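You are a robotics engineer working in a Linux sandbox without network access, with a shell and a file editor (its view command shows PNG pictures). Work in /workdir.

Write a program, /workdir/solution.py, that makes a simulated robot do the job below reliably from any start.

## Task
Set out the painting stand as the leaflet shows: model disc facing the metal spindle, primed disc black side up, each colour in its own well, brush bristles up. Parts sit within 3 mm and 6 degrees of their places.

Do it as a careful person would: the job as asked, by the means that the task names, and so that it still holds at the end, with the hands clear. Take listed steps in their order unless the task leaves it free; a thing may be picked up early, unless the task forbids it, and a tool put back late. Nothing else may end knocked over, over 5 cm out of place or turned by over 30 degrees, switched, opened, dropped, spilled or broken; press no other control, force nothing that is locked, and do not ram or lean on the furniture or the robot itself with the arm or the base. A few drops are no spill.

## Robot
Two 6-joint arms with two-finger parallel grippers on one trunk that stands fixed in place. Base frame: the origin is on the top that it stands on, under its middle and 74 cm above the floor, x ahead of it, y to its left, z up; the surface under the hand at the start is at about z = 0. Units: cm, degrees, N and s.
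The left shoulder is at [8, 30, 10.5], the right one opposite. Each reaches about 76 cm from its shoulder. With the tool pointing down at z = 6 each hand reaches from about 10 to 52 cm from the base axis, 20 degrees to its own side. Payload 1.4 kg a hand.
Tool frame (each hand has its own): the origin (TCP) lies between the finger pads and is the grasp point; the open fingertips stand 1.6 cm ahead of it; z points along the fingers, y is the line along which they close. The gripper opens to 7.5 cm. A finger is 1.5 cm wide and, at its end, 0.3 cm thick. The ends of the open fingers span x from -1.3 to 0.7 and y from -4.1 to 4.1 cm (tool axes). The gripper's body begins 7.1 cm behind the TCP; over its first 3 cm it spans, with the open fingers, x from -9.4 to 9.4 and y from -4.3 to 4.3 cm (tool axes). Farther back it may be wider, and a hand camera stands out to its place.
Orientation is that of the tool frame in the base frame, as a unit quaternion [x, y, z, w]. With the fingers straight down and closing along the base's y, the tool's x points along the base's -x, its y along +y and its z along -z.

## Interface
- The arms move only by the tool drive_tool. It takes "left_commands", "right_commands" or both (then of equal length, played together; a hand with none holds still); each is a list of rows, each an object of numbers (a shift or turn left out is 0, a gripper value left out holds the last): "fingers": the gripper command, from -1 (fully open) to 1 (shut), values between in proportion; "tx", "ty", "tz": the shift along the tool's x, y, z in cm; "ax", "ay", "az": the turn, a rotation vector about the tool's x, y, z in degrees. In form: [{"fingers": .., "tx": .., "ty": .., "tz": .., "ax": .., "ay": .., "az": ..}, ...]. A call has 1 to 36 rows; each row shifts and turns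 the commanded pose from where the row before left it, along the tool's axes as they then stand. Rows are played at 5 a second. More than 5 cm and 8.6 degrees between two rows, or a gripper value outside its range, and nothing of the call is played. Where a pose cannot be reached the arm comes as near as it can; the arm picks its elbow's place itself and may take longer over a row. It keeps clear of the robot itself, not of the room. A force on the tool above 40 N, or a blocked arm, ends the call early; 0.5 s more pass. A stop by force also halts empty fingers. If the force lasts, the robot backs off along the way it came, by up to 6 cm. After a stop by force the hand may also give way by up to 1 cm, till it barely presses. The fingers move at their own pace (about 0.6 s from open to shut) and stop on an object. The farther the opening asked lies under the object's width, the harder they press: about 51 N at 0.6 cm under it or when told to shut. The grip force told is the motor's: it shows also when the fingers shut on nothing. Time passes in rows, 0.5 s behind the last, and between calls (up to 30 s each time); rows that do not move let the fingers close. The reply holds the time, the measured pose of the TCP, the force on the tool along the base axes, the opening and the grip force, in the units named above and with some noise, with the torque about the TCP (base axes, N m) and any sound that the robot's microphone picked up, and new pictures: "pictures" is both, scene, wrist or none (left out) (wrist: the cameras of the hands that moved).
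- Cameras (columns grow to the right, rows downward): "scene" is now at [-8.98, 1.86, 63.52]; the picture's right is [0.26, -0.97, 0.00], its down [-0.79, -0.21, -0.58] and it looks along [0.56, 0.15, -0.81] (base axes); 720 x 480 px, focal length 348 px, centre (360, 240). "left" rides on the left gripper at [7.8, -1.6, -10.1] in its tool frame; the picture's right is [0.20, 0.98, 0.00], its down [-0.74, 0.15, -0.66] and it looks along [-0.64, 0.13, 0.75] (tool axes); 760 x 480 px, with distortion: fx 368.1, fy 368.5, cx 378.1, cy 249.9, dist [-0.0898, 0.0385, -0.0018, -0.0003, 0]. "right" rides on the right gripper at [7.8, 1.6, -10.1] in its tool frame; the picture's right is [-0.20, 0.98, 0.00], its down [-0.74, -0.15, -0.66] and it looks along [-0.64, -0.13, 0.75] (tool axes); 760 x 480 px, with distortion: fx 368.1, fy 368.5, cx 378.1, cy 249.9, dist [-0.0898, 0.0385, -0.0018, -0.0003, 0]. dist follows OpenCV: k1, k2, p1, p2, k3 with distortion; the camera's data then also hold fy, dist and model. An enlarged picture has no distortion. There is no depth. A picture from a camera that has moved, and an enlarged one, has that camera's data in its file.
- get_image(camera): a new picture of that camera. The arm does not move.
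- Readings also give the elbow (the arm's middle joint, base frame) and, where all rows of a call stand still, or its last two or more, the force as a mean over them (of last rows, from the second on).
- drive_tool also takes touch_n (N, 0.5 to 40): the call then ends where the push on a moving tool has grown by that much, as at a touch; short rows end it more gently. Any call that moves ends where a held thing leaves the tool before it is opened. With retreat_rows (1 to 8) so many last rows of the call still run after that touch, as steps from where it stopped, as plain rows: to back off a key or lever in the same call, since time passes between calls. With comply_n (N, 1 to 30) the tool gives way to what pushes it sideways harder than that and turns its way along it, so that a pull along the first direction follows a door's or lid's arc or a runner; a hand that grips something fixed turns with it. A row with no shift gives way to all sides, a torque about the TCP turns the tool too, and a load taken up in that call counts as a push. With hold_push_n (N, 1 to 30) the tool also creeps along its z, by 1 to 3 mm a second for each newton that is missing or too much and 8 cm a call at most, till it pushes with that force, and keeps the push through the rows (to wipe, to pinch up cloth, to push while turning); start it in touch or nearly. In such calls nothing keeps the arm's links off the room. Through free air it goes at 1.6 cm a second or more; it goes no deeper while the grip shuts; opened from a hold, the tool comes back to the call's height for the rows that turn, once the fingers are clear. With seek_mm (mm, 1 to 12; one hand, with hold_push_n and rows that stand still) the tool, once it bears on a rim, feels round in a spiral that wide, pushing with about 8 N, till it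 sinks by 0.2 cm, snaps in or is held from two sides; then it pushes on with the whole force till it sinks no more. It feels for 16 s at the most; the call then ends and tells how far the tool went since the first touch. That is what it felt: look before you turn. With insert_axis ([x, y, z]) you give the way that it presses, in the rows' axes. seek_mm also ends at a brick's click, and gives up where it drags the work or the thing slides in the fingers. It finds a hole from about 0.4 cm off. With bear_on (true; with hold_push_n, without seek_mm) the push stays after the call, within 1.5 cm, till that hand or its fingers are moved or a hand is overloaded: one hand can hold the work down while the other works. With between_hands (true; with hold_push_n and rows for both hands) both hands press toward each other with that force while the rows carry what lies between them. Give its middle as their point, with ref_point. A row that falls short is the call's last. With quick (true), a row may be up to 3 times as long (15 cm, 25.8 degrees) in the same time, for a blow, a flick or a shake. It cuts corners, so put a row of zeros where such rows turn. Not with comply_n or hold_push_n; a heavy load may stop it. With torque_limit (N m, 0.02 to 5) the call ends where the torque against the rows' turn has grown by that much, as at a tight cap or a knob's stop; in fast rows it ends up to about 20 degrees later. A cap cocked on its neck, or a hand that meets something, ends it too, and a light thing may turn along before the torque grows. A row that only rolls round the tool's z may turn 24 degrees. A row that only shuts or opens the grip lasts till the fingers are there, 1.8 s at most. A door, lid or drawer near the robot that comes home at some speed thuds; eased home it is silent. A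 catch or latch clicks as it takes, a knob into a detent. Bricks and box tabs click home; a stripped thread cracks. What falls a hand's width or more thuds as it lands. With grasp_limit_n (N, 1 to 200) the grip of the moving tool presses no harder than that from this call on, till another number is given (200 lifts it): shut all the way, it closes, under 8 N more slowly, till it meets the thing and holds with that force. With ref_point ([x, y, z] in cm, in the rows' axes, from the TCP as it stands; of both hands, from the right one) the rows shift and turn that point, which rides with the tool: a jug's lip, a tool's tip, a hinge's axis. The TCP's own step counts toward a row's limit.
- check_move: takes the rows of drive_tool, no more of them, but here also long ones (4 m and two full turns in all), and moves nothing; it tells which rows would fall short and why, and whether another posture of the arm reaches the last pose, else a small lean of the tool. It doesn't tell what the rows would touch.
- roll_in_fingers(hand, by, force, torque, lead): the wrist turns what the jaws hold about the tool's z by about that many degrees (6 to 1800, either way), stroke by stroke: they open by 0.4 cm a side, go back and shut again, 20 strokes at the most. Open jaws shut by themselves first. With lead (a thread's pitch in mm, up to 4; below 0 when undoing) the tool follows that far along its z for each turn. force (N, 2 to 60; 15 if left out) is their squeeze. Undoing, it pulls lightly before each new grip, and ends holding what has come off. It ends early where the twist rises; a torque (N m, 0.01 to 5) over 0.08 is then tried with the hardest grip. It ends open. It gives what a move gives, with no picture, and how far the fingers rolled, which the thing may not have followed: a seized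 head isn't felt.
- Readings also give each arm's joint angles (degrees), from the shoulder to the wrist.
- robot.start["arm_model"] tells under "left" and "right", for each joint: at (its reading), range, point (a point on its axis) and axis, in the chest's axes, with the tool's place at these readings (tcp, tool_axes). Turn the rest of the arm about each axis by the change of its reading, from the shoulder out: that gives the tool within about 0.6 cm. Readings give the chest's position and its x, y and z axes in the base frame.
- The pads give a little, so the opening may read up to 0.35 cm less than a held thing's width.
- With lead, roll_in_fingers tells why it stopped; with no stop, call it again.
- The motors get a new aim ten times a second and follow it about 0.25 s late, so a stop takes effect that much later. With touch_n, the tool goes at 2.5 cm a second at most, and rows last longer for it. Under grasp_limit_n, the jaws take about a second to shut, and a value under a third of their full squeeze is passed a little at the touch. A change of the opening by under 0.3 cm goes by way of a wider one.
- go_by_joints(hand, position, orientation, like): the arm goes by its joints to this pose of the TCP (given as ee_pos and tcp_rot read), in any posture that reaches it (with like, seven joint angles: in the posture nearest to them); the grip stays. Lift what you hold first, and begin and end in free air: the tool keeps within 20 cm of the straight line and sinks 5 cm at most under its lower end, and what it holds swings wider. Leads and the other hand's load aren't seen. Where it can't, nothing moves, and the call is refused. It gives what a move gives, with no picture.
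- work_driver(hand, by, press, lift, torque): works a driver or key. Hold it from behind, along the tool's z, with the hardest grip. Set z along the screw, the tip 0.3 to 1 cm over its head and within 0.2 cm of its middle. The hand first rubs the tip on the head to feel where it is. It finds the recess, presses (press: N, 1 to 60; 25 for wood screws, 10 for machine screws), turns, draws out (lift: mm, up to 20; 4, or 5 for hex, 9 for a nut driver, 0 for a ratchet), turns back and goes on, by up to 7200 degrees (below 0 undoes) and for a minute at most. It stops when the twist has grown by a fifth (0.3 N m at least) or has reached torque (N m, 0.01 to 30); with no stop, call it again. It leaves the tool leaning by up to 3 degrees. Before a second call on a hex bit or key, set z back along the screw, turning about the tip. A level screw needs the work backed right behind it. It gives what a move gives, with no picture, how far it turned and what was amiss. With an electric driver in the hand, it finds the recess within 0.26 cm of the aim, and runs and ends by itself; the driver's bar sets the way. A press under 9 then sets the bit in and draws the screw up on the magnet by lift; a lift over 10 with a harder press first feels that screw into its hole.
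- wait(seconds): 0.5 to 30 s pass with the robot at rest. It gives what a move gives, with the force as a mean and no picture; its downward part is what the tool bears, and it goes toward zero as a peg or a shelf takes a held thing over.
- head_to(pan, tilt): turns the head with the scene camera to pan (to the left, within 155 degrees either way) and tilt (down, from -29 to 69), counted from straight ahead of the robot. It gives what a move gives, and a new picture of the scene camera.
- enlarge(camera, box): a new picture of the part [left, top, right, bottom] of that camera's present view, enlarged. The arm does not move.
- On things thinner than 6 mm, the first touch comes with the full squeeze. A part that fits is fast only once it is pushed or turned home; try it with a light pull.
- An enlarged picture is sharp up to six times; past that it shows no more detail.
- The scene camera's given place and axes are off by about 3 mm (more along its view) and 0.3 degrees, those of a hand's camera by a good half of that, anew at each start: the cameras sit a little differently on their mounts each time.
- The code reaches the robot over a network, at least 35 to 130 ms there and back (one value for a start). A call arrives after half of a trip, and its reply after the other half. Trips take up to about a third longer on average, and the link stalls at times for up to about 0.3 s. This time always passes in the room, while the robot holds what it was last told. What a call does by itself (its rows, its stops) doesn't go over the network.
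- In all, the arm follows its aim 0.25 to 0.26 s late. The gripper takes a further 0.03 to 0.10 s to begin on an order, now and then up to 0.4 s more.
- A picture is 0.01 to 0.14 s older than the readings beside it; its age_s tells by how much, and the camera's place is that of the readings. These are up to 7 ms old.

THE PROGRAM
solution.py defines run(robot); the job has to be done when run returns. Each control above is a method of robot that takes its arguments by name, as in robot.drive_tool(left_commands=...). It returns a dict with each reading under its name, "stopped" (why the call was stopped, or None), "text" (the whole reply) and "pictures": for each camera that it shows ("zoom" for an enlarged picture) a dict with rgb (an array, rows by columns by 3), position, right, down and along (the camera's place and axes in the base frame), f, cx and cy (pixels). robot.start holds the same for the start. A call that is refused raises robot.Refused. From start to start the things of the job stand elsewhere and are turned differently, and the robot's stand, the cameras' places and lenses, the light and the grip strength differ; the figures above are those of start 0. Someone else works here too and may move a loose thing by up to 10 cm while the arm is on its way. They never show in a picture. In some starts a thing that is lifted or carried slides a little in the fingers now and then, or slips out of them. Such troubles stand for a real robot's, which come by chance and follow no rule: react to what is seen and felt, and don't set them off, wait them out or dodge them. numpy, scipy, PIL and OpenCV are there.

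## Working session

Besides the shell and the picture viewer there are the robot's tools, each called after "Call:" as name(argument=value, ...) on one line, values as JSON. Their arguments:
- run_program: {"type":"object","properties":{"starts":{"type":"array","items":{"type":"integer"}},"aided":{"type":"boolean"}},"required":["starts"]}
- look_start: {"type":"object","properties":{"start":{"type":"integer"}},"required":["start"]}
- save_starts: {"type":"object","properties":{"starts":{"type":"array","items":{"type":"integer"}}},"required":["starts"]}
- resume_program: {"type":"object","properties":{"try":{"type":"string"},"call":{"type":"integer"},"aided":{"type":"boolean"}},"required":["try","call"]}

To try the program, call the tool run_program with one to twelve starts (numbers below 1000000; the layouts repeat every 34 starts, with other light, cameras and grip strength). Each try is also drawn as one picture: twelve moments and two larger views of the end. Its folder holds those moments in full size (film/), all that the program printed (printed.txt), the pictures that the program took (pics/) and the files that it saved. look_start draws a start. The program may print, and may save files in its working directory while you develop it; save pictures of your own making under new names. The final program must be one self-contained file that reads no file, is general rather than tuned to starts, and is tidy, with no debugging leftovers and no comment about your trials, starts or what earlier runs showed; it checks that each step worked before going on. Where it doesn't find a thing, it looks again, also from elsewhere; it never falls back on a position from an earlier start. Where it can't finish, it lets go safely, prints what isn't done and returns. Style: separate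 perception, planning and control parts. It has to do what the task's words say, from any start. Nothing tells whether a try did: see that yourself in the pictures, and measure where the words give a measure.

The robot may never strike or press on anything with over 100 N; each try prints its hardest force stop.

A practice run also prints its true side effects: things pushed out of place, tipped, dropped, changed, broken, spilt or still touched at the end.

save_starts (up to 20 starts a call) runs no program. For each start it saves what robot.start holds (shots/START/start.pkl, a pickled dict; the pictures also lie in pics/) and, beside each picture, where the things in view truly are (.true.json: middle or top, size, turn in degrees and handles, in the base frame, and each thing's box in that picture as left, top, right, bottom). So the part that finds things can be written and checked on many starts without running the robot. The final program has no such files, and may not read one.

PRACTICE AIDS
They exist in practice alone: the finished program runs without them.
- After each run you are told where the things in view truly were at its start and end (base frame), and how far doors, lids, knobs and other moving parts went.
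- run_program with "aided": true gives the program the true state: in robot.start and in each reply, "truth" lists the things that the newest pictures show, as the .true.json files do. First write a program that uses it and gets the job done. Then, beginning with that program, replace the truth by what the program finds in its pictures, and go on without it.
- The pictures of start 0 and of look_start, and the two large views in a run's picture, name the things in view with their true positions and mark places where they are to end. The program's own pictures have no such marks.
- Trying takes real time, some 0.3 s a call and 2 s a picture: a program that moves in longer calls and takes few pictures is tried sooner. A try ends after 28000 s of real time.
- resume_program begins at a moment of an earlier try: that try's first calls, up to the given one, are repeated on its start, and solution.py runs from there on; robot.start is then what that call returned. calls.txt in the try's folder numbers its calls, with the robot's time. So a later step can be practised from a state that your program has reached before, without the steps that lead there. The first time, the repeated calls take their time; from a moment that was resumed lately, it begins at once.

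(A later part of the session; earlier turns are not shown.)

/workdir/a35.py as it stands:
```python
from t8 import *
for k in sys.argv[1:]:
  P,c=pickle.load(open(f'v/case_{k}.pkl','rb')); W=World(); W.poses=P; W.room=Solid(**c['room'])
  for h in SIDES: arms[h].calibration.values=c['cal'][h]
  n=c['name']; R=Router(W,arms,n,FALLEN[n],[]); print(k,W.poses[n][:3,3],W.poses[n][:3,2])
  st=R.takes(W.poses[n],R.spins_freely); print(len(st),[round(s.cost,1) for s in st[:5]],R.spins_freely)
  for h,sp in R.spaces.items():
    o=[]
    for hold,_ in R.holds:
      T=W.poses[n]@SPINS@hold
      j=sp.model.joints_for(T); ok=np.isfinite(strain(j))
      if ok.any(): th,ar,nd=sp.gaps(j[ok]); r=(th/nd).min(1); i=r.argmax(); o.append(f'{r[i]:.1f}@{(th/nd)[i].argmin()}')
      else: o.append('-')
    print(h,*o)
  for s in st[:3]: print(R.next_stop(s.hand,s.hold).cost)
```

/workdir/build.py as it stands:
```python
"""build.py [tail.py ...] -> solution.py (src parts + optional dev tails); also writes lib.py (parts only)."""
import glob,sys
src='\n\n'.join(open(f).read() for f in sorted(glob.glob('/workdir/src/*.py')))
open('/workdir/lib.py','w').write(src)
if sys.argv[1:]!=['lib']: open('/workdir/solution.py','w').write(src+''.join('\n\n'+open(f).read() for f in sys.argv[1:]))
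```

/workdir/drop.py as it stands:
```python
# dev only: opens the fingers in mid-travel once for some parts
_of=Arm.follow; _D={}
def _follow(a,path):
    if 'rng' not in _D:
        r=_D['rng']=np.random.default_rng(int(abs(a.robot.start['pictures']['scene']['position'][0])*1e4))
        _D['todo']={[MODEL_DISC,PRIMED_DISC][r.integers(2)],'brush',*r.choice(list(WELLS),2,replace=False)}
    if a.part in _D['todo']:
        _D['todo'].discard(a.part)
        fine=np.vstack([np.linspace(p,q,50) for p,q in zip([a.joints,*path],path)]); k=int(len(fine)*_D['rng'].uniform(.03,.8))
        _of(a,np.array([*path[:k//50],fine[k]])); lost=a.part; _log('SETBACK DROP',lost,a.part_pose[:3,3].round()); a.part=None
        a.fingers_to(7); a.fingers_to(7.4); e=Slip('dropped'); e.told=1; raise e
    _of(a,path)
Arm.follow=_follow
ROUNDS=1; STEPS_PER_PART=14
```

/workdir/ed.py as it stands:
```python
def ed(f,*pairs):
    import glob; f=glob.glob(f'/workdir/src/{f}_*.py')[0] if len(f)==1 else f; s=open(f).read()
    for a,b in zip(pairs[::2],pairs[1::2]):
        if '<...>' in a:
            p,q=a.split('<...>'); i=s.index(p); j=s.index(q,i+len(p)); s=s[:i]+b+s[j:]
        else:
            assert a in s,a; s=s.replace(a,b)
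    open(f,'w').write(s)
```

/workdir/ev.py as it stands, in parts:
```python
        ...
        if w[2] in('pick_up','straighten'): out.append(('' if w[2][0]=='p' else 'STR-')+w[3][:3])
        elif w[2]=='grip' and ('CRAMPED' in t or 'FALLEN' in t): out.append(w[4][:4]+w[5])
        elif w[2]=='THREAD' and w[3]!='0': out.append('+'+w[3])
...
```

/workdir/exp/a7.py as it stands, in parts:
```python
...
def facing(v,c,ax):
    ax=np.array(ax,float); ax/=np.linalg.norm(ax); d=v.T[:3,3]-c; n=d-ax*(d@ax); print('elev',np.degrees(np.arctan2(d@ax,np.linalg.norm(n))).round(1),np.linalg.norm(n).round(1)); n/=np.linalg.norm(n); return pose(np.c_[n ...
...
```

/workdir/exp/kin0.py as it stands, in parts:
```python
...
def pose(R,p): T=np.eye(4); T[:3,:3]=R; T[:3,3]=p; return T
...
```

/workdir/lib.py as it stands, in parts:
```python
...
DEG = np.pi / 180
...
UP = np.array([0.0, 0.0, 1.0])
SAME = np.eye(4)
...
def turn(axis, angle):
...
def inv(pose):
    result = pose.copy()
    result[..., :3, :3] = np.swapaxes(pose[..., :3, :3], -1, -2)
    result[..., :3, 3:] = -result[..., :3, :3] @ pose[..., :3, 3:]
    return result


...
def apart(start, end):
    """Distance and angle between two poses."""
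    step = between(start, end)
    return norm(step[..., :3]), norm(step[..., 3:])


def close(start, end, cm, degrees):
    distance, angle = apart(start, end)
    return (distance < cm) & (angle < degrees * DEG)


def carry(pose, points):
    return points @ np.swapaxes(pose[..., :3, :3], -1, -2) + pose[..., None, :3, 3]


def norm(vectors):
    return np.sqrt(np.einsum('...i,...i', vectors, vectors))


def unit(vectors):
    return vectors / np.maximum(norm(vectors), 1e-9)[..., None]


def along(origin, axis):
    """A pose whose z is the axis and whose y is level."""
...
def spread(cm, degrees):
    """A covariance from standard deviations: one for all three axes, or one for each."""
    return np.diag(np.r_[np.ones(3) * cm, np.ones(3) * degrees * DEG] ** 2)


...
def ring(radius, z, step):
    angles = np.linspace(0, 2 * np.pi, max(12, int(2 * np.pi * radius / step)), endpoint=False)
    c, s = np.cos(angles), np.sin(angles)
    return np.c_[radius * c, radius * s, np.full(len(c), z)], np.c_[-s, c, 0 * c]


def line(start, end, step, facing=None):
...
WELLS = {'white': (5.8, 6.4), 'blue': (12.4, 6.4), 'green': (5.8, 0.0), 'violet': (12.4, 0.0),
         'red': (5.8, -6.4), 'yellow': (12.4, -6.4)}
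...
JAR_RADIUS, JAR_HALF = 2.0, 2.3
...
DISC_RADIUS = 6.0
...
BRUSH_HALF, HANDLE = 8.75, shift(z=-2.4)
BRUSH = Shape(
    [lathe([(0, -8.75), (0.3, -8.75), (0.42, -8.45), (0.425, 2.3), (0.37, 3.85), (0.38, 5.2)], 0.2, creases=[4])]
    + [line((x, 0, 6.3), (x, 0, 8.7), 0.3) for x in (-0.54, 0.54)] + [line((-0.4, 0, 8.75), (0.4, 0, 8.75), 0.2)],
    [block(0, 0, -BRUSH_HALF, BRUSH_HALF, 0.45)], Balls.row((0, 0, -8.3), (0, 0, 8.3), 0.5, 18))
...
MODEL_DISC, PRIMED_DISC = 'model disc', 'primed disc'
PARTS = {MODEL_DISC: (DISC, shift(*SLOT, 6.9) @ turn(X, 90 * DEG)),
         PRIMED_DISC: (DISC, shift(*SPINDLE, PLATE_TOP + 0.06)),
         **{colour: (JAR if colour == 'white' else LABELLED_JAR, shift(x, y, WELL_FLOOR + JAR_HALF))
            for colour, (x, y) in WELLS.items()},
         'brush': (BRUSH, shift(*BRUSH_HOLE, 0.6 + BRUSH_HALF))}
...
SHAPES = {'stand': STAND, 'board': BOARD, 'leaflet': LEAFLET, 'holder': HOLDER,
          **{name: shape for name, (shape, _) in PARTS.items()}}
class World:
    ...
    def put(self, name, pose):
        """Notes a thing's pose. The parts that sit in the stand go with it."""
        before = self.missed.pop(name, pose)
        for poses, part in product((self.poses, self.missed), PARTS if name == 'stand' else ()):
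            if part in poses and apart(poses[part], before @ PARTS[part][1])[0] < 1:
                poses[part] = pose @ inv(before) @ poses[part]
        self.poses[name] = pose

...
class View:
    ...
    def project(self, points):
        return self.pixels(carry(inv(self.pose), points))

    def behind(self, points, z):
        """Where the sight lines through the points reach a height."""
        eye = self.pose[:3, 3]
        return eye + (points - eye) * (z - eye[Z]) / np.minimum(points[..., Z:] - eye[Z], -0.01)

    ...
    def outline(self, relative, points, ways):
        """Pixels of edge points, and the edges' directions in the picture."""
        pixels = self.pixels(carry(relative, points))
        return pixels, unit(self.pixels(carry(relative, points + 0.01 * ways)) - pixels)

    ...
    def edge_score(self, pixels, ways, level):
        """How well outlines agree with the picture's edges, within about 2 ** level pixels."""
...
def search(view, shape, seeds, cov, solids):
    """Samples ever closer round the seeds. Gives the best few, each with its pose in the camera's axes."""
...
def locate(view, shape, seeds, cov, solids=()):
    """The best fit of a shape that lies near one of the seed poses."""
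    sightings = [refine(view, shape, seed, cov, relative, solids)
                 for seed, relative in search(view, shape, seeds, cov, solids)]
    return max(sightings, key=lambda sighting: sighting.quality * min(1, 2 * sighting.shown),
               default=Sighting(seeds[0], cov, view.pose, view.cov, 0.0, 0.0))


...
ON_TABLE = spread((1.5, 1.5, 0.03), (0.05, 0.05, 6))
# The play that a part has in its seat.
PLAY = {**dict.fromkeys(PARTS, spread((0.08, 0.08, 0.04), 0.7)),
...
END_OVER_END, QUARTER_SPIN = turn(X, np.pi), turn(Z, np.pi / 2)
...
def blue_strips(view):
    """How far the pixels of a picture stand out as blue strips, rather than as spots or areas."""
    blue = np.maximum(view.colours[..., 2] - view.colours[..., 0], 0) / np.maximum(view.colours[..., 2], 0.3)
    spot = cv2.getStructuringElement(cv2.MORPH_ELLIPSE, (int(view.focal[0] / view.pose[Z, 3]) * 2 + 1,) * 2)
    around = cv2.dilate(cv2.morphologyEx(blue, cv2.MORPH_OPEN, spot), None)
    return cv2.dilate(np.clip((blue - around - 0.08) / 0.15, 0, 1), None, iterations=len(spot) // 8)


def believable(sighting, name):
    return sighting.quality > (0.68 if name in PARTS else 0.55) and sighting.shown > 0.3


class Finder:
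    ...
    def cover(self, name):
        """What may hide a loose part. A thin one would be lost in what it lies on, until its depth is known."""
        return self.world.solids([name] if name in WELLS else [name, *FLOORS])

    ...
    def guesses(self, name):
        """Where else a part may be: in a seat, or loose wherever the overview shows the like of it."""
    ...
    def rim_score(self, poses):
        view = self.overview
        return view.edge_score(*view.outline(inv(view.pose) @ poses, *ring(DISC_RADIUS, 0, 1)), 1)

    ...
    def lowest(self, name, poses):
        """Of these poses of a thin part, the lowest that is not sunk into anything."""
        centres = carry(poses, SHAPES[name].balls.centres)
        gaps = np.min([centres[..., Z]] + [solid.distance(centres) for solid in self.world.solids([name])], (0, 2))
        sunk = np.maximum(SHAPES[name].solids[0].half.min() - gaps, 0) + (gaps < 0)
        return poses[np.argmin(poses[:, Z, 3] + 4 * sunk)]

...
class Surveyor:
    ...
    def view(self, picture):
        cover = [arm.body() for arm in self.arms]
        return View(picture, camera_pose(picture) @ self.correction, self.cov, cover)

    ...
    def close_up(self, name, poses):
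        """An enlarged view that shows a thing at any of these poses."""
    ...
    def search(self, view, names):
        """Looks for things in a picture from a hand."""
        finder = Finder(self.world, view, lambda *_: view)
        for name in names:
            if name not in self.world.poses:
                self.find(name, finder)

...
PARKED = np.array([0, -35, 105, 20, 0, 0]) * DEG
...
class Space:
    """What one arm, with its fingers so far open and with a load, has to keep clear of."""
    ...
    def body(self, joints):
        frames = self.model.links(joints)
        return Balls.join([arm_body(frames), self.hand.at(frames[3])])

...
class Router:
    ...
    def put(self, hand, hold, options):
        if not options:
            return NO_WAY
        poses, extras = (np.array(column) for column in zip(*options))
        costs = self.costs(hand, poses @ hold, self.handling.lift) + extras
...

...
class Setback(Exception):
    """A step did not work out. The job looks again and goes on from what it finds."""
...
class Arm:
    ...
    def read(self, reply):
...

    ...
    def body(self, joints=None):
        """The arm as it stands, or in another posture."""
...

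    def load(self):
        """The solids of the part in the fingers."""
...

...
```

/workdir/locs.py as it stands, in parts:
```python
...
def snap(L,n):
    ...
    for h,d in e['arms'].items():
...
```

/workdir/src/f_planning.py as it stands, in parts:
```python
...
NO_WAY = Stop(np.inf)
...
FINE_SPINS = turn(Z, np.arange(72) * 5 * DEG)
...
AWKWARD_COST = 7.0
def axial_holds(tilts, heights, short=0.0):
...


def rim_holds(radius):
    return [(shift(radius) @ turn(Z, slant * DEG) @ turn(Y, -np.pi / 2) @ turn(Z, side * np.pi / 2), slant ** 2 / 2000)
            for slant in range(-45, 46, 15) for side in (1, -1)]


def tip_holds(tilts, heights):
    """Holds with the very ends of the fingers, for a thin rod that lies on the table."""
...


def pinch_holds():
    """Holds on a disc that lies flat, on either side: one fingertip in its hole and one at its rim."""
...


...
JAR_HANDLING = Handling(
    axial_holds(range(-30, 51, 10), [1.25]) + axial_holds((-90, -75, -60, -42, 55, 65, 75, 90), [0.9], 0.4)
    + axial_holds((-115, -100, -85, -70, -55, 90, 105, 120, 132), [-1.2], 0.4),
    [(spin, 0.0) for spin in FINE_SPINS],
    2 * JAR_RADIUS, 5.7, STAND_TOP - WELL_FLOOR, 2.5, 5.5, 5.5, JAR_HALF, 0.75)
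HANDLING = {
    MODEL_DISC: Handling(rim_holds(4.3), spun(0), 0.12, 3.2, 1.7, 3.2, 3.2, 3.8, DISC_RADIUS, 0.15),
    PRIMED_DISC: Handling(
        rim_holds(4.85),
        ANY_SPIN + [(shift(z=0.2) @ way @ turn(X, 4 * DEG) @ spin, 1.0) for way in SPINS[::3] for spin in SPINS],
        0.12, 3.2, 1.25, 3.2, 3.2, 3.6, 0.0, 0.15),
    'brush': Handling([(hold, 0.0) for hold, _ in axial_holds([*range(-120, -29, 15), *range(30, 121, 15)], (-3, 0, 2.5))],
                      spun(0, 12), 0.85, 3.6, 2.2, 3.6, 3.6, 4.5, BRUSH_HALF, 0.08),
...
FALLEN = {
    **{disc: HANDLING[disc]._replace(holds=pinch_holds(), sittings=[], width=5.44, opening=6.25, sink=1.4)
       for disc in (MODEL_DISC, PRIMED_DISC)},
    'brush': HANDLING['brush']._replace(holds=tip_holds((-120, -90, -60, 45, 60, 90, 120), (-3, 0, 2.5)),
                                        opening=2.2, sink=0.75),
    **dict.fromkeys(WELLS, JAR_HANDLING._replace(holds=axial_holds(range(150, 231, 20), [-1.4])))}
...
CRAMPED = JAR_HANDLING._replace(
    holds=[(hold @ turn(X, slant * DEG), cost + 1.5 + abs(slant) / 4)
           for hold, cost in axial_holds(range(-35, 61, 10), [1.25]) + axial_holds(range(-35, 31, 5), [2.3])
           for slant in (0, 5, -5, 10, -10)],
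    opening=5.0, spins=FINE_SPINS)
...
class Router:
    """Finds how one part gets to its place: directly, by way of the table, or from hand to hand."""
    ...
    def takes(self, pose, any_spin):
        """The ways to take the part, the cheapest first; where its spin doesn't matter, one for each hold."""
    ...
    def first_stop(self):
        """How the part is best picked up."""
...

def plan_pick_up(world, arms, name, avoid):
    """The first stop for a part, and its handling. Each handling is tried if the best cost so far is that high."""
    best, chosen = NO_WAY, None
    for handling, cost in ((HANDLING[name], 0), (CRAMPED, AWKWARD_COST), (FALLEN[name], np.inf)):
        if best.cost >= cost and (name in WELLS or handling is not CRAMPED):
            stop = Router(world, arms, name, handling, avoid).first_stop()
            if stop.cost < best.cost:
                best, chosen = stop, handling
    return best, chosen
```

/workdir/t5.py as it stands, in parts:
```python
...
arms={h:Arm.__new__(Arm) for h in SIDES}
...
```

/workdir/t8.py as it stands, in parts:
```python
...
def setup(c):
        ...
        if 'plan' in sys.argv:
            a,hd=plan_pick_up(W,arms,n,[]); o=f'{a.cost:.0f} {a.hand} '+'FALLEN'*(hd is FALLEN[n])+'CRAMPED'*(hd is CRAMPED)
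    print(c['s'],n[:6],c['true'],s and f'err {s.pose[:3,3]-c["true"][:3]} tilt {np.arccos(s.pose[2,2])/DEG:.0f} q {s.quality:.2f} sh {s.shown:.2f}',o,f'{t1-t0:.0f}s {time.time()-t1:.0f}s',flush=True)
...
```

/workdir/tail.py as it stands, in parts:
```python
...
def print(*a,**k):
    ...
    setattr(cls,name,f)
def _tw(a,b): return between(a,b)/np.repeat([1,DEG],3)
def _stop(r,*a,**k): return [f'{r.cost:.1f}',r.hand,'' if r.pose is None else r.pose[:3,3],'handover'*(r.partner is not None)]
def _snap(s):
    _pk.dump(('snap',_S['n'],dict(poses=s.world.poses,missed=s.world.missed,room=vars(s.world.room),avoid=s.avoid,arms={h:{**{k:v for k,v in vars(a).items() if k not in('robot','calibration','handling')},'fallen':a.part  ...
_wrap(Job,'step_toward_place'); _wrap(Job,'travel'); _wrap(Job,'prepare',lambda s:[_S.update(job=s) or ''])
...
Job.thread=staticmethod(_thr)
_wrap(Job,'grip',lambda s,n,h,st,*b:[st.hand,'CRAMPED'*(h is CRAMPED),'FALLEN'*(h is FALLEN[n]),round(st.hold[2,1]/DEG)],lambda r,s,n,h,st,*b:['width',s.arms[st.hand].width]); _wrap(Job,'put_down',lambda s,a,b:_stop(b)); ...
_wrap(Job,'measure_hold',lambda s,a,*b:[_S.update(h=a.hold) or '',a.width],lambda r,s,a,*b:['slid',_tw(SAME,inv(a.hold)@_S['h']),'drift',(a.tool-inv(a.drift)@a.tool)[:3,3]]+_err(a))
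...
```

View /workdir/v/m.png

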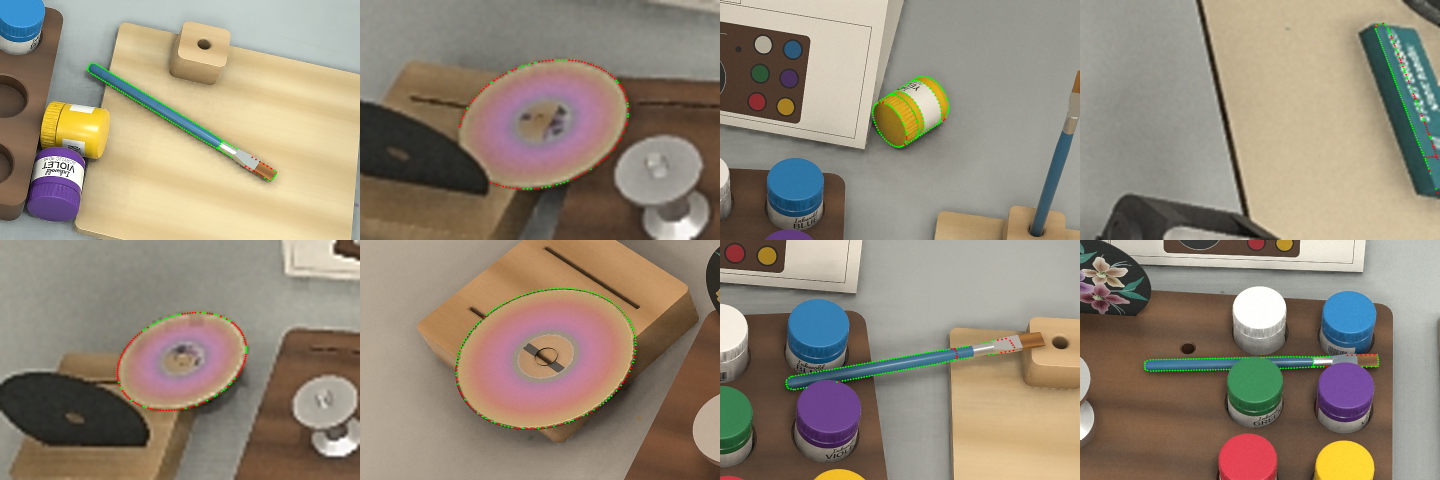

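```bash
cd /workdir && export OMP_NUM_THREADS=1 && cat > e1.py <<'E'
from ed import ed
ed('e', '''        ends = [view.behind(end, np.arange(0.45<...>        return best._replace''', '''        ends, heights, fits = carry(handle, 6 * np.array([-UP, UP])), np.arange(0.45, 7, 0.05)[:, None], []
        for rise, way in product(np.linspace(-2.1, 2.1, 15), (SAME, END_OVER_END)):
            lines = zip(view.behind(ends[0], heights - rise), view.behind(ends[1], heights + rise))
            poses = np.array([along((a + b) / 2, b - a) for a, b in lines]) @ QUARTER_SPIN @ way @ inv(HANDLE)
            fits.append(locate(view, BRUSH, [self.lowest(name, poses)], LYING_BRUSH, self.cover(name)))
        best = max(fits, key=lambda found: found.quality * found.shown - 0.04 * found.pose[Z, 3])
''', '''    blue = np.maximum(view.colours[..., 2] - view.colours[..., 0], 0) / np.maximum(view.colours[..., 2], 0.3)
''', '''    r, g, b = np.moveaxis(view.colours, -1, 0)
    blue = np.maximum(np.minimum(b - r, 2.5 * (b - g)), 0) / np.maximum(b, 0.3)
''', '''# The play that a part''', '''LYING_BRUSH = spread((0.2, 0.02, 0.4), (0.1, 1.5, 0))
# The play that a part''')
E
python3 e1.py && python3 build.py lib && timeout 550 python3 t8.py bru | cut -c1-130
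cat > a34.py <<'E'
from t8 import *
ims=[]
for c in pickle.load(open('drops.pkl','rb')):
    if f"{c['s']}:{c['name'][:3]}" not in sys.argv: continue
    n=c['name']; c['true']=np.array(c['true']); W,S,F=setup(c); v=S.overview; p=v.project(c['true'][None,:3])[0]
    im=np.ascontiguousarray(v.rgb.copy())
    out=[]
    for seeds,cov in F.guesses(n):
        if len(seeds)==1: continue
        z=S.close_up(n,seeds); s=locate(z,SHAPES[n],seeds,cov,F.cover(n))
        out.append(f"[{norm(seeds[0][:3,3]-c['true'][:3]):.0f}->{norm(s.pose[:3,3]-c['true'][:3]):.1f} q{s.quality:.2f} sh{s.shown:.2f}]")
    print(c['s'],c['true'],*out)
    x,y=np.clip(p.astype(int),(60,45),(660,435)); ims.append(cv2.resize(im[y-45:y+45,x-60:x+60],None,fx=3,fy=3,interpolation=cv2.INTER_CUBIC))
cv2.imwrite('v/m.png',np.hstack(ims)[:,:,::-1])
E
python3 a34.py 136:mod 138:mod 148:pri 151:pri
```

```text
117 brush [30.5, -1.5, 3.2, 4.0, 90.0] err [-0.41 -0.18  0.29] tilt 93 q 0.68 sh 0.73  11s 0s
119 brush [32.6, -4.6, 2.5, 163.0, 100.0] err [0.05 0.25 0.23] tilt 99 q 0.79 sh 0.88  4s 0s
120 brush [46.7, -0.3, 0.4, -139.0, 90.0] err [-0.58  0.15  0.48] tilt 93 q 0.90 sh 1.00  5s 0s
121 brush [30.9, -33.4, 1.0, -4.0, 86.0] err [0.88 1.5  0.33] tilt 96 q 0.68 sh 0.87  6s 0s
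124 brush [32.9, 6.4, 1.0, 120.0, 86.0] err [ 0.2  -0.28  0.26] tilt 85 q 0.89 sh 1.00  4s 0s
128 brush [36.4, 6.5, 0.8, -67.0, 88.0] err [-0.34 -0.19  0.17] tilt 87 q 0.88 sh 1.00  6s 0s
129 brush [37.0, 21.1, 3.2, 77.0, 90.0] err [ 4.62 -1.01 -0.13] tilt 100 q 0.70 sh 0.70  4s 0s
136 brush [34.1, -11.2, 1.3, 156.0, 90.0] err [ 0.05  0.23 -0.  ] tilt 90 q 1.08 sh 1.00  4s 0s
138 brush [38.3, -9.1, 1.3, -179.0, 90.0] err [-0.96  0.25  1.11] tilt 78 q 1.04 sh 1.00  4s 0s
140 brush [42.6, 14.7, 3.3, -163.0, 70.0] err [-1.77 -0.57  1.21] tilt 74 q 0.68 sh 0.91  4s 0s
144 brush [29.8, -6.5, 1.3, -61.0, 90.0] err [-0.08  0.38  0.04] tilt 85 q 0.92 sh 1.00  4s 0s
147 brush [31.6, -2.8, 2.3, 165.0, 99.0] err [ 0.78 -0.26 -1.07] tilt 82 q 0.98 sh 1.00  4s 0s
148 brush [33.1, -8.3, 3.4, 15.0, 89.0] err [-0.13  0.07 -0.05] tilt 98 q 1.00 sh 0.94  4s 0s
151 brush [30.5, 2.9, 3.2, -174.0, 90.0] err [0.03 0.02 0.05] tilt 90 q 1.01 sh 0.84  4s 0s
136 [  43.    39.8    1.8 -103.    17. ] [63->61.3 q0.59 sh1.00] [78->69.9 q0.65 sh1.00] [84->81.0 q0.65 sh1.00] [72->64.6 q0.64 sh1.00]
138 [ 44.1  41.1   0.1 -90.    0. ] [70->67.6 q0.63 sh1.00] [83->76.3 q0.65 sh1.00] [76->70.8 q0.64 sh1.00] [62->59.9 q0.66 sh1.00]
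148 [ 39.7  19.1   3.1 -50.   31. ] [57->48.5 q0.80 sh1.00] [60->51.0 q0.77 sh1.00] [65->65.5 q0.78 sh1.00] [53->50.5 q0.78 sh1.00]
151 [ 15.6  38.1   1.9 -69.  162. ] [2->3.6 q0.49 sh0.65] [62->61.0 q0.58 sh0.75] [39->39.1 q0.44 sh1.00] [37->37.9 q0.79 sh1.00]
```

View /workdir/v/m.png

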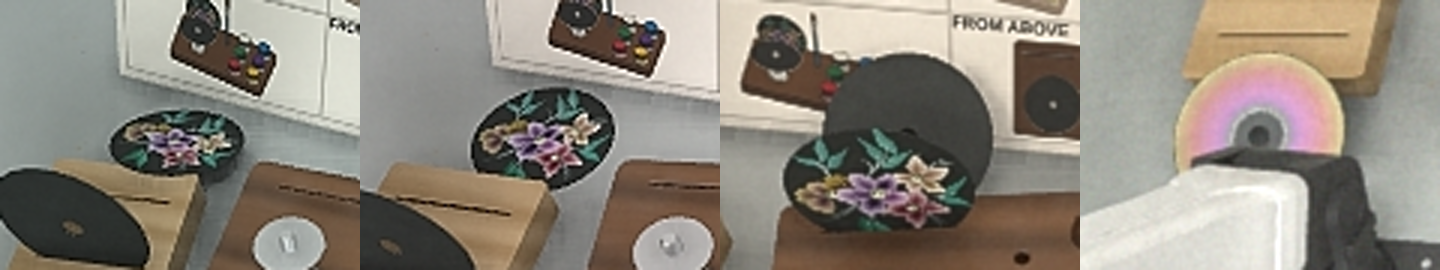

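```bash
cd /workdir && export OMP_NUM_THREADS=1 && cat > e1.py <<'E'
from ed import ed
ed('e', '''    def rim_score(self, poses):<...>    def handle_score''', '''    def rim_score(self, poses):
        view = self.overview
        score = view.edge_score(*view.outline(inv(view.pose) @ poses, *ring(DISC_RADIUS, 0, 1)), 1)
        return score * (np.abs(view.facing(poses)) > EDGE_ON)

''', '''        facing, hsv = sight[:3, Z] @ sighting.pose[:3, Z], self''', '''        facing, hsv = view.facing(sighting.pose), self''',
'''        # Seen edge on, a disc would fit any straight line.
''', '', '(abs(facing) > 0.25)', '(abs(facing) > EDGE_ON)',
'''CELL = 0.8
''', '''EDGE_ON = 0.3  # A disc that faces the eye less than this would fit any straight line.
CELL = 0.8
''', '''unit((inv(pose) @ view.pose)[:3, 3])[Z] > 0.1''', '''view.facing(pose) > 0.1''', '0.04 * found.pose[Z, 3]', '0.1 * found.pose[Z, 3]',
'spread((0.15, 0.3, 0.4), (4, 2, 0))', 'spread((0.15, 0.4, 0.5), (5, 2, 0))')
ed('d', '''    def sees(self''', '''    def facing(self, poses):
        """The cosine between a pose's z and the way to the eye."""
        return unit((inv(poses) @ self.pose)[..., :3, 3])[..., Z]

    def sees(self''')
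ed('h', '''            pose, arm.drift = sighting.pose, sighting.camera @ inv(view.pose)
''', '''            pose, arm.drift = sighting.pose, sighting.camera @ inv(view.pose)
            if name in self.world.poses and not close(pose @ hold, stop.pose @ hold, 1.2, 10):
                self.world.put(name, pose)
                raise Setback(f'the {name} lies otherwise than it seemed')
''')
E
python3 e1.py && python3 build.py lib && timeout 550 python3 t8.py mod pri plan | cut -c1-130
```

```text
117 model  [32.0, 35.0, 3.3, -90.0, 180.0] err [ 0.05  0.22 -0.01] tilt 175 q 0.82 sh 0.84 10 left FALLEN 4s 7s
121 primed [22.4, -14.6, 2.9, -129.0, 180.0] err [-0.07  0.12 -0.05] tilt 180 q 0.77 sh 1.00 14 right FALLEN 4s 4s
124 primed [32.1, 50.9, 3.3, -73.0, 180.0] err [ 0.53 -0.2  -0.07] tilt 180 q 0.91 sh 1.00 11 left FALLEN 3s 2s
129 primed [27.7, 53.2, 7.0, -95.0, 94.0] err [ 0.12 -0.19 -0.08] tilt 94 q 1.00 sh 0.72 9 left  0s 2s
136 model  [43.0, 39.8, 1.8, -103.0, 17.0] err [-0.45  0.39 -0.01] tilt 17 q 0.78 sh 1.00 inf None  3s 0s
138 model  [44.1, 41.1, 0.1, -90.0, 0.0] err [-0.16 -0.05 -0.03] tilt 0 q 0.75 sh 1.00 11 left FALLEN 4s 6s
140 model  [34.3, 40.4, 3.3, -25.0, 180.0] err [-0.38  0.11 -0.07] tilt 180 q 0.80 sh 0.85 14 left FALLEN 3s 5s
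144 model  [36.9, 38.7, 3.3, -90.0, 180.0] err [-0.29  0.13 -0.07] tilt 180 q 0.76 sh 1.00 11 left FALLEN 3s 7s
146 model  [29.9, 52.2, 0.2, 150.0, 179.0] err [-0.   -0.73 -0.11] tilt 180 q 0.86 sh 0.73 11 left FALLEN 4s 5s
147 primed [27.5, 44.3, 3.3, -88.0, 180.0] err [ 0.1   0.12 -0.11] tilt 180 q 0.88 sh 1.00 11 left FALLEN 3s 1s
148 primed [39.7, 19.1, 3.1, -50.0, 31.0] None  3s 0s
151 primed [15.6, 38.1, 1.9, -69.0, 162.0] None  3s 0s
```

```bash
cd /workdir && export OMP_NUM_THREADS=1 && cat > e1.py <<'E'
from ed import ed
ed('f', '''# How a part is taken that has fallen<...>def cheapest''', '''# Other ways to take a part: a jar with little room, on its head or by its ends, and a disc or the brush lying flat.
CRAMPED_JAR = JAR_HANDLING._replace(
    holds=[(hold @ turn(X, slant * DEG), cost + 1.5 + abs(slant) / 4)
           for hold, cost in axial_holds(range(-35, 61, 10), [1.25]) + axial_holds(range(-35, 31, 5), [2.3])
           for slant in (0, 5, -5, 10, -10)],
    opening=5.0, spins=FINE_SPINS)
UPTURNED_JAR = JAR_HANDLING._replace(holds=axial_holds(range(150, 231, 20), [-1.4]))
WEDGED_JAR = JAR_HANDLING._replace(holds=rim_holds(0.6, [0]), sittings=[], width=2 * JAR_HALF, opening=5.8)
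FLAT_DISC = HANDLING[MODEL_DISC]._replace(holds=pinch_holds(), sittings=[], width=5.44, opening=6.25, sink=1.4)
FLAT_BRUSH = HANDLING['brush']._replace(holds=tip_holds((-120, -90, -60, 45, 60, 90, 120), (-7, -5, -3, 0, 2.5)),
                                        opening=2.2, sink=0.75)
# Each is tried only if the best way found so far costs at least that much.
ALTERNATIVES = {MODEL_DISC: [(FLAT_DISC, np.inf)], PRIMED_DISC: [(FLAT_DISC, np.inf)], 'brush': [(FLAT_BRUSH, np.inf)],
                **dict.fromkeys(WELLS, [(CRAMPED_JAR, AWKWARD_COST), (UPTURNED_JAR, np.inf), (WEDGED_JAR, np.inf)])}


''', '''def rim_holds(radius):''', '''def rim_holds(radius, slants=range(-45, 46, 15)):''', 'for slant in range(-45, 46, 15) for side', 'for slant in slants for side')
s=open('src/f_planning.py').read()
s=s[:s.index('def plan_pick_up')]+'''def plan_pick_up(world, arms, name, avoid):
    """The first stop for a part, and its handling."""
    best, chosen = NO_WAY, None
    for handling, cost in [(HANDLING[name], 0)] + ALTERNATIVES[name]:
        if best.cost >= cost:
            stop = Router(world, arms, name, handling, avoid).first_stop()
            if stop.cost < best.cost:
                best, chosen = stop, handling
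    return best, chosen
'''
open('src/f_planning.py','w').write(s)
ed('tail.py',"'fallen':a.part and a.handling is FALLEN[a.part]","'hname':_hn(a.handling)","'CRAMPED'*(h is CRAMPED),'FALLEN'*(h is FALLEN[n])","_hn(h)","def _tw(","def _hn(h): return next((k for k in('CRAMPED_JAR','UPTURNED_JAR','WEDGED_JAR','FLAT_DISC','FLAT_BRUSH') if globals()[k] is h),'')\ndef _tw(")
ed('ev.py',"('CRAMPED' in t or 'FALLEN' in t)","re.search('_JAR|FLAT_',t)")
ed('t8.py',"'FALLEN'*(hd is FALLEN[n])+'CRAMPED'*(hd is CRAMPED)","next((k for k in('CRAMPED_JAR','UPTURNED_JAR','WEDGED_JAR','FLAT_DISC','FLAT_BRUSH') if globals()[k] is hd),'')")
ed('t5.py',"hd is CRAMPED","hd is CRAMPED_JAR")
E
python3 e1.py && grep -n "fallen" locs.py; python3 build.py lib && timeout 550 python3 t8.py 128:blu 140:yel 151:bru 117:bru 140:bru plan | cut -c1-130
cat > a37.py <<'E'
"""a37.py RUN_start CALL NAME: replans a pick-up from a snapshot"""
from locs import *
L=load(sys.argv[1])
for k,n in zip(sys.argv[2::2],sys.argv[3::2]):
    n=next(p for p in PARTS if p.startswith(n)); W,arms,_=snap(L,max(x[1] for x in L if x[0]=='snap' and x[1]<=int(k)))
    print(n,W.poses[n][:3,3],W.poses[n][:3,2])
    for h,_ in [(HANDLING[n],0)]+ALTERNATIVES[n]:
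        R=Router(W,arms,n,h,[]); t=R.takes(W.poses[n],R.spins_freely); print('  ',len(t),round(R.first_stop().cost,1))
E
grep -n -A10 "^def snap" locs.py | cut -c1-220
```

```text
14:        a=arms[h]=Arm.__new__(Arm); a.__dict__.update({'balked':[],'handling':d['part'] and (FALLEN if d.get('fallen') else HANDLING)[d['part']],**d}); a.calibration=Calibration.__new__(Calibration); a.calibration.__dict__.update(d['cal'])
117 brush [30.5, -1.5, 3.2, 4.0, 90.0] None  13s 0s
128 blue [31.5, 8.8, 2.0, -107.0, 90.0] err [-0.07 -0.23 -0.01] tilt 90 q 0.84 sh 1.00 12 right WEDGED_JAR 1s 8s
140 yellow [51.6, 2.2, 2.0, 50.0, 90.0] err [-0.32  0.12 -0.01] tilt 90 q 0.87 sh 1.00 inf None  1s 1s
140 brush [42.6, 14.7, 3.3, -163.0, 70.0] None  10s 0s
151 brush [30.5, 2.9, 3.2, -174.0, 90.0] err [0.03 0.02 0.05] tilt 90 q 1.01 sh 0.84 inf None  5s 0s
11:def snap(L,n):
12-    e=L['snap',n]; W=World(); W.poses=e['poses']; W.missed=e.get('missed',{}); W.room=Solid(**e['room']); arms={}
13-    for h,d in e['arms'].items():
14-        a=arms[h]=Arm.__new__(Arm); a.__dict__.update({'balked':[],'handling':d['part'] and (FALLEN if d.get('fallen') else HANDLING)[d['part']],**d}); a.calibration=Calibration.__new__(Calibration); a.calibration.__d
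15-    return W,arms,e['avoid']
16-if __name__=='__main__':
17-    ims=[]; L=load(sys.argv[1])
18-    for k in sys.argv[2:]:
19-        if k[0]=='s': L=load(k[1:]); continue
20-        a,r=case(L,int(k)); ims.append(cv2.putText(show(a[0],a[1],r,a[4]),f'{k} {r.quality:.2f}',(5,25),0,.9,(255,0,0),2))
21-    mont(ims,'/workdir/v/m.png',min(len(ims),2 if len(ims)<5 else 3),.8 if len(ims)<5 else .65)
```

```bash
cd /workdir && export OMP_NUM_THREADS=1 && sed -i "s/(FALLEN if d.get('fallen') else HANDLING)\[d\['part'\]\]/(globals()[d['hname']] if d.get('hname') else HANDLING[d['part']])/" locs.py && python3 a37.py 020_start136 374 vio 423 yel; python3 a37.py 020_start140 369 yel; python3 a37.py 020_start146 445 bru;  python3 a37.py 020_start151 463 bru; grep -h "truth brush" runs/020_start146/log.txt | tail -2
```

```text
violet [25.97 -2.42  1.99] [-1.    0.02  0.03]
   0 inf
   0 inf
   0 inf
   6 11.4
yellow [30.4  -2.74  2.35] [ 0.12  0.96 -0.26]
   0 inf
   0 inf
   0 inf
   0 inf
yellow [51.28  2.33  1.99] [-0.77  0.64  0.  ]
   0 inf
   0 inf
   0 inf
   0 inf
brush [35.87  2.07  3.31] [-0.04 -1.    0.01]
   0 inf
   0 inf
brush [30.51  2.94  3.3 ] [ 0.09 -1.    0.01]
   0 inf
   0 inf
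```

```bash
cd /workdir && export OMP_NUM_THREADS=1 && sed -i 's/FALLEN\[n\]/ALTERNATIVES[n][0][0]/' a35.py && python3 a35.py 151_bru && python3 - <<'E'
from t5 import *
sp=Space(arms['left'],None,[],None,2.2); b=sp.body(PARKED[None]); n=len(b.radii)-len(sp.hand.radii)-2
for i in (42,45,48,51,54,58,62,66,70,74): print(i,sp.hand.centres[i-n],sp.hand.radii[i-n])
E
```

```text
151_bru [30.53  2.92  3.25] [ 0.1 -1.   0. ]
0 [] False
left -3.9@32 -4.2@16 -4.2@16 - - - - - - - - - - - - - - - -5.3@82 -5.0@74 -6.4@76 - - 0.8@89 -1.6@74 -2.5@66 -3.0@57 -2.0@66 0.2@101 0.3@37 -1.2@37 -3.0@55 -2.1@65
right - - - -6.2@65 -6.4@72 -1.9@42 -1.5@94 -0.4@73 -2.9@61 -2.5@62 0.7@93 -0.2@81 -2.2@65 -3.0@59 -0.2@77 -7.4@77 -5.2@86 -6.8@71 -5.9@22 -5.6@17 -5.2@98 - -6.9@84 - - - - - - - - - -
42 [-0.39  1.31  1.38] 0.21
45 [-0.39 -1.31  1.38] 0.21
48 [-0.91  1.39  0.75] 0.29
51 [-0.91 -1.39  0.75] 0.29
54 [-1.61  1.49  0.  ] 0.39
58 [-1.61 -1.49  0.  ] 0.39
62 [-2.3  1.6 -0.8] 0.5
66 [-2.3 -1.6 -0.8] 0.5
70 [-3.05  1.75 -1.7 ] 0.65
74 [-3.05 -1.75 -1.7 ] 0.65
```

```bash
cd /workdir && export OMP_NUM_THREADS=1 && sed -i 's/tip_holds((-120, -90, -60, 45, 60, 90, 120), (-7, -5, -3, 0, 2.5))/tip_holds(BRUSH_TILTS, (-7.6, -6.5, -5, -3, 0, 2.5))/; s/opening=2.2, sink=0.75/opening=2.0, sink=0.75/; s/axial_holds(\[\*range(-120, -29, 15), \*range(30, 121, 15)\], /axial_holds(BRUSH_TILTS, /; s/^ANY_SPIN = .*/&\nBRUSH_TILTS = [*range(-120, -29, 15), *range(30, 121, 15)]/' src/f_planning.py && python3 build.py tail.py drop.py && time python3 a37.py 020_start146 445 bru;  python3 a37.py 020_start151 463 bru
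```

```text
brush [35.87  2.07  3.31] [-0.04 -1.    0.01]
   0 inf
   0 inf
brush [30.51  2.94  3.3 ] [ 0.09 -1.    0.01]
   0 inf
   7 11.0
real	0m1.058s
user	0m0.918s
sys	0m0.139s
```

```bash
cd /workdir && cat > e1.py <<'E'
from ed import ed
ed('e', '''        """Where a hand has looked in vain, only<...>    def expectations''', '''        """Where a hand has looked in vain, only a clear sighting counts, and in the end none does."""
        doubts = sum(apart(pose, sighting.pose)[0] < 1.5 for pose in self.world.refuted)
        return believable(sighting, name) and (doubts == 0 or doubts < 4 and sighting.quality > 0.8)

''')
E
python3 e1.py && python3 build.py tail.py drop.py
```

```text
(no output)
```

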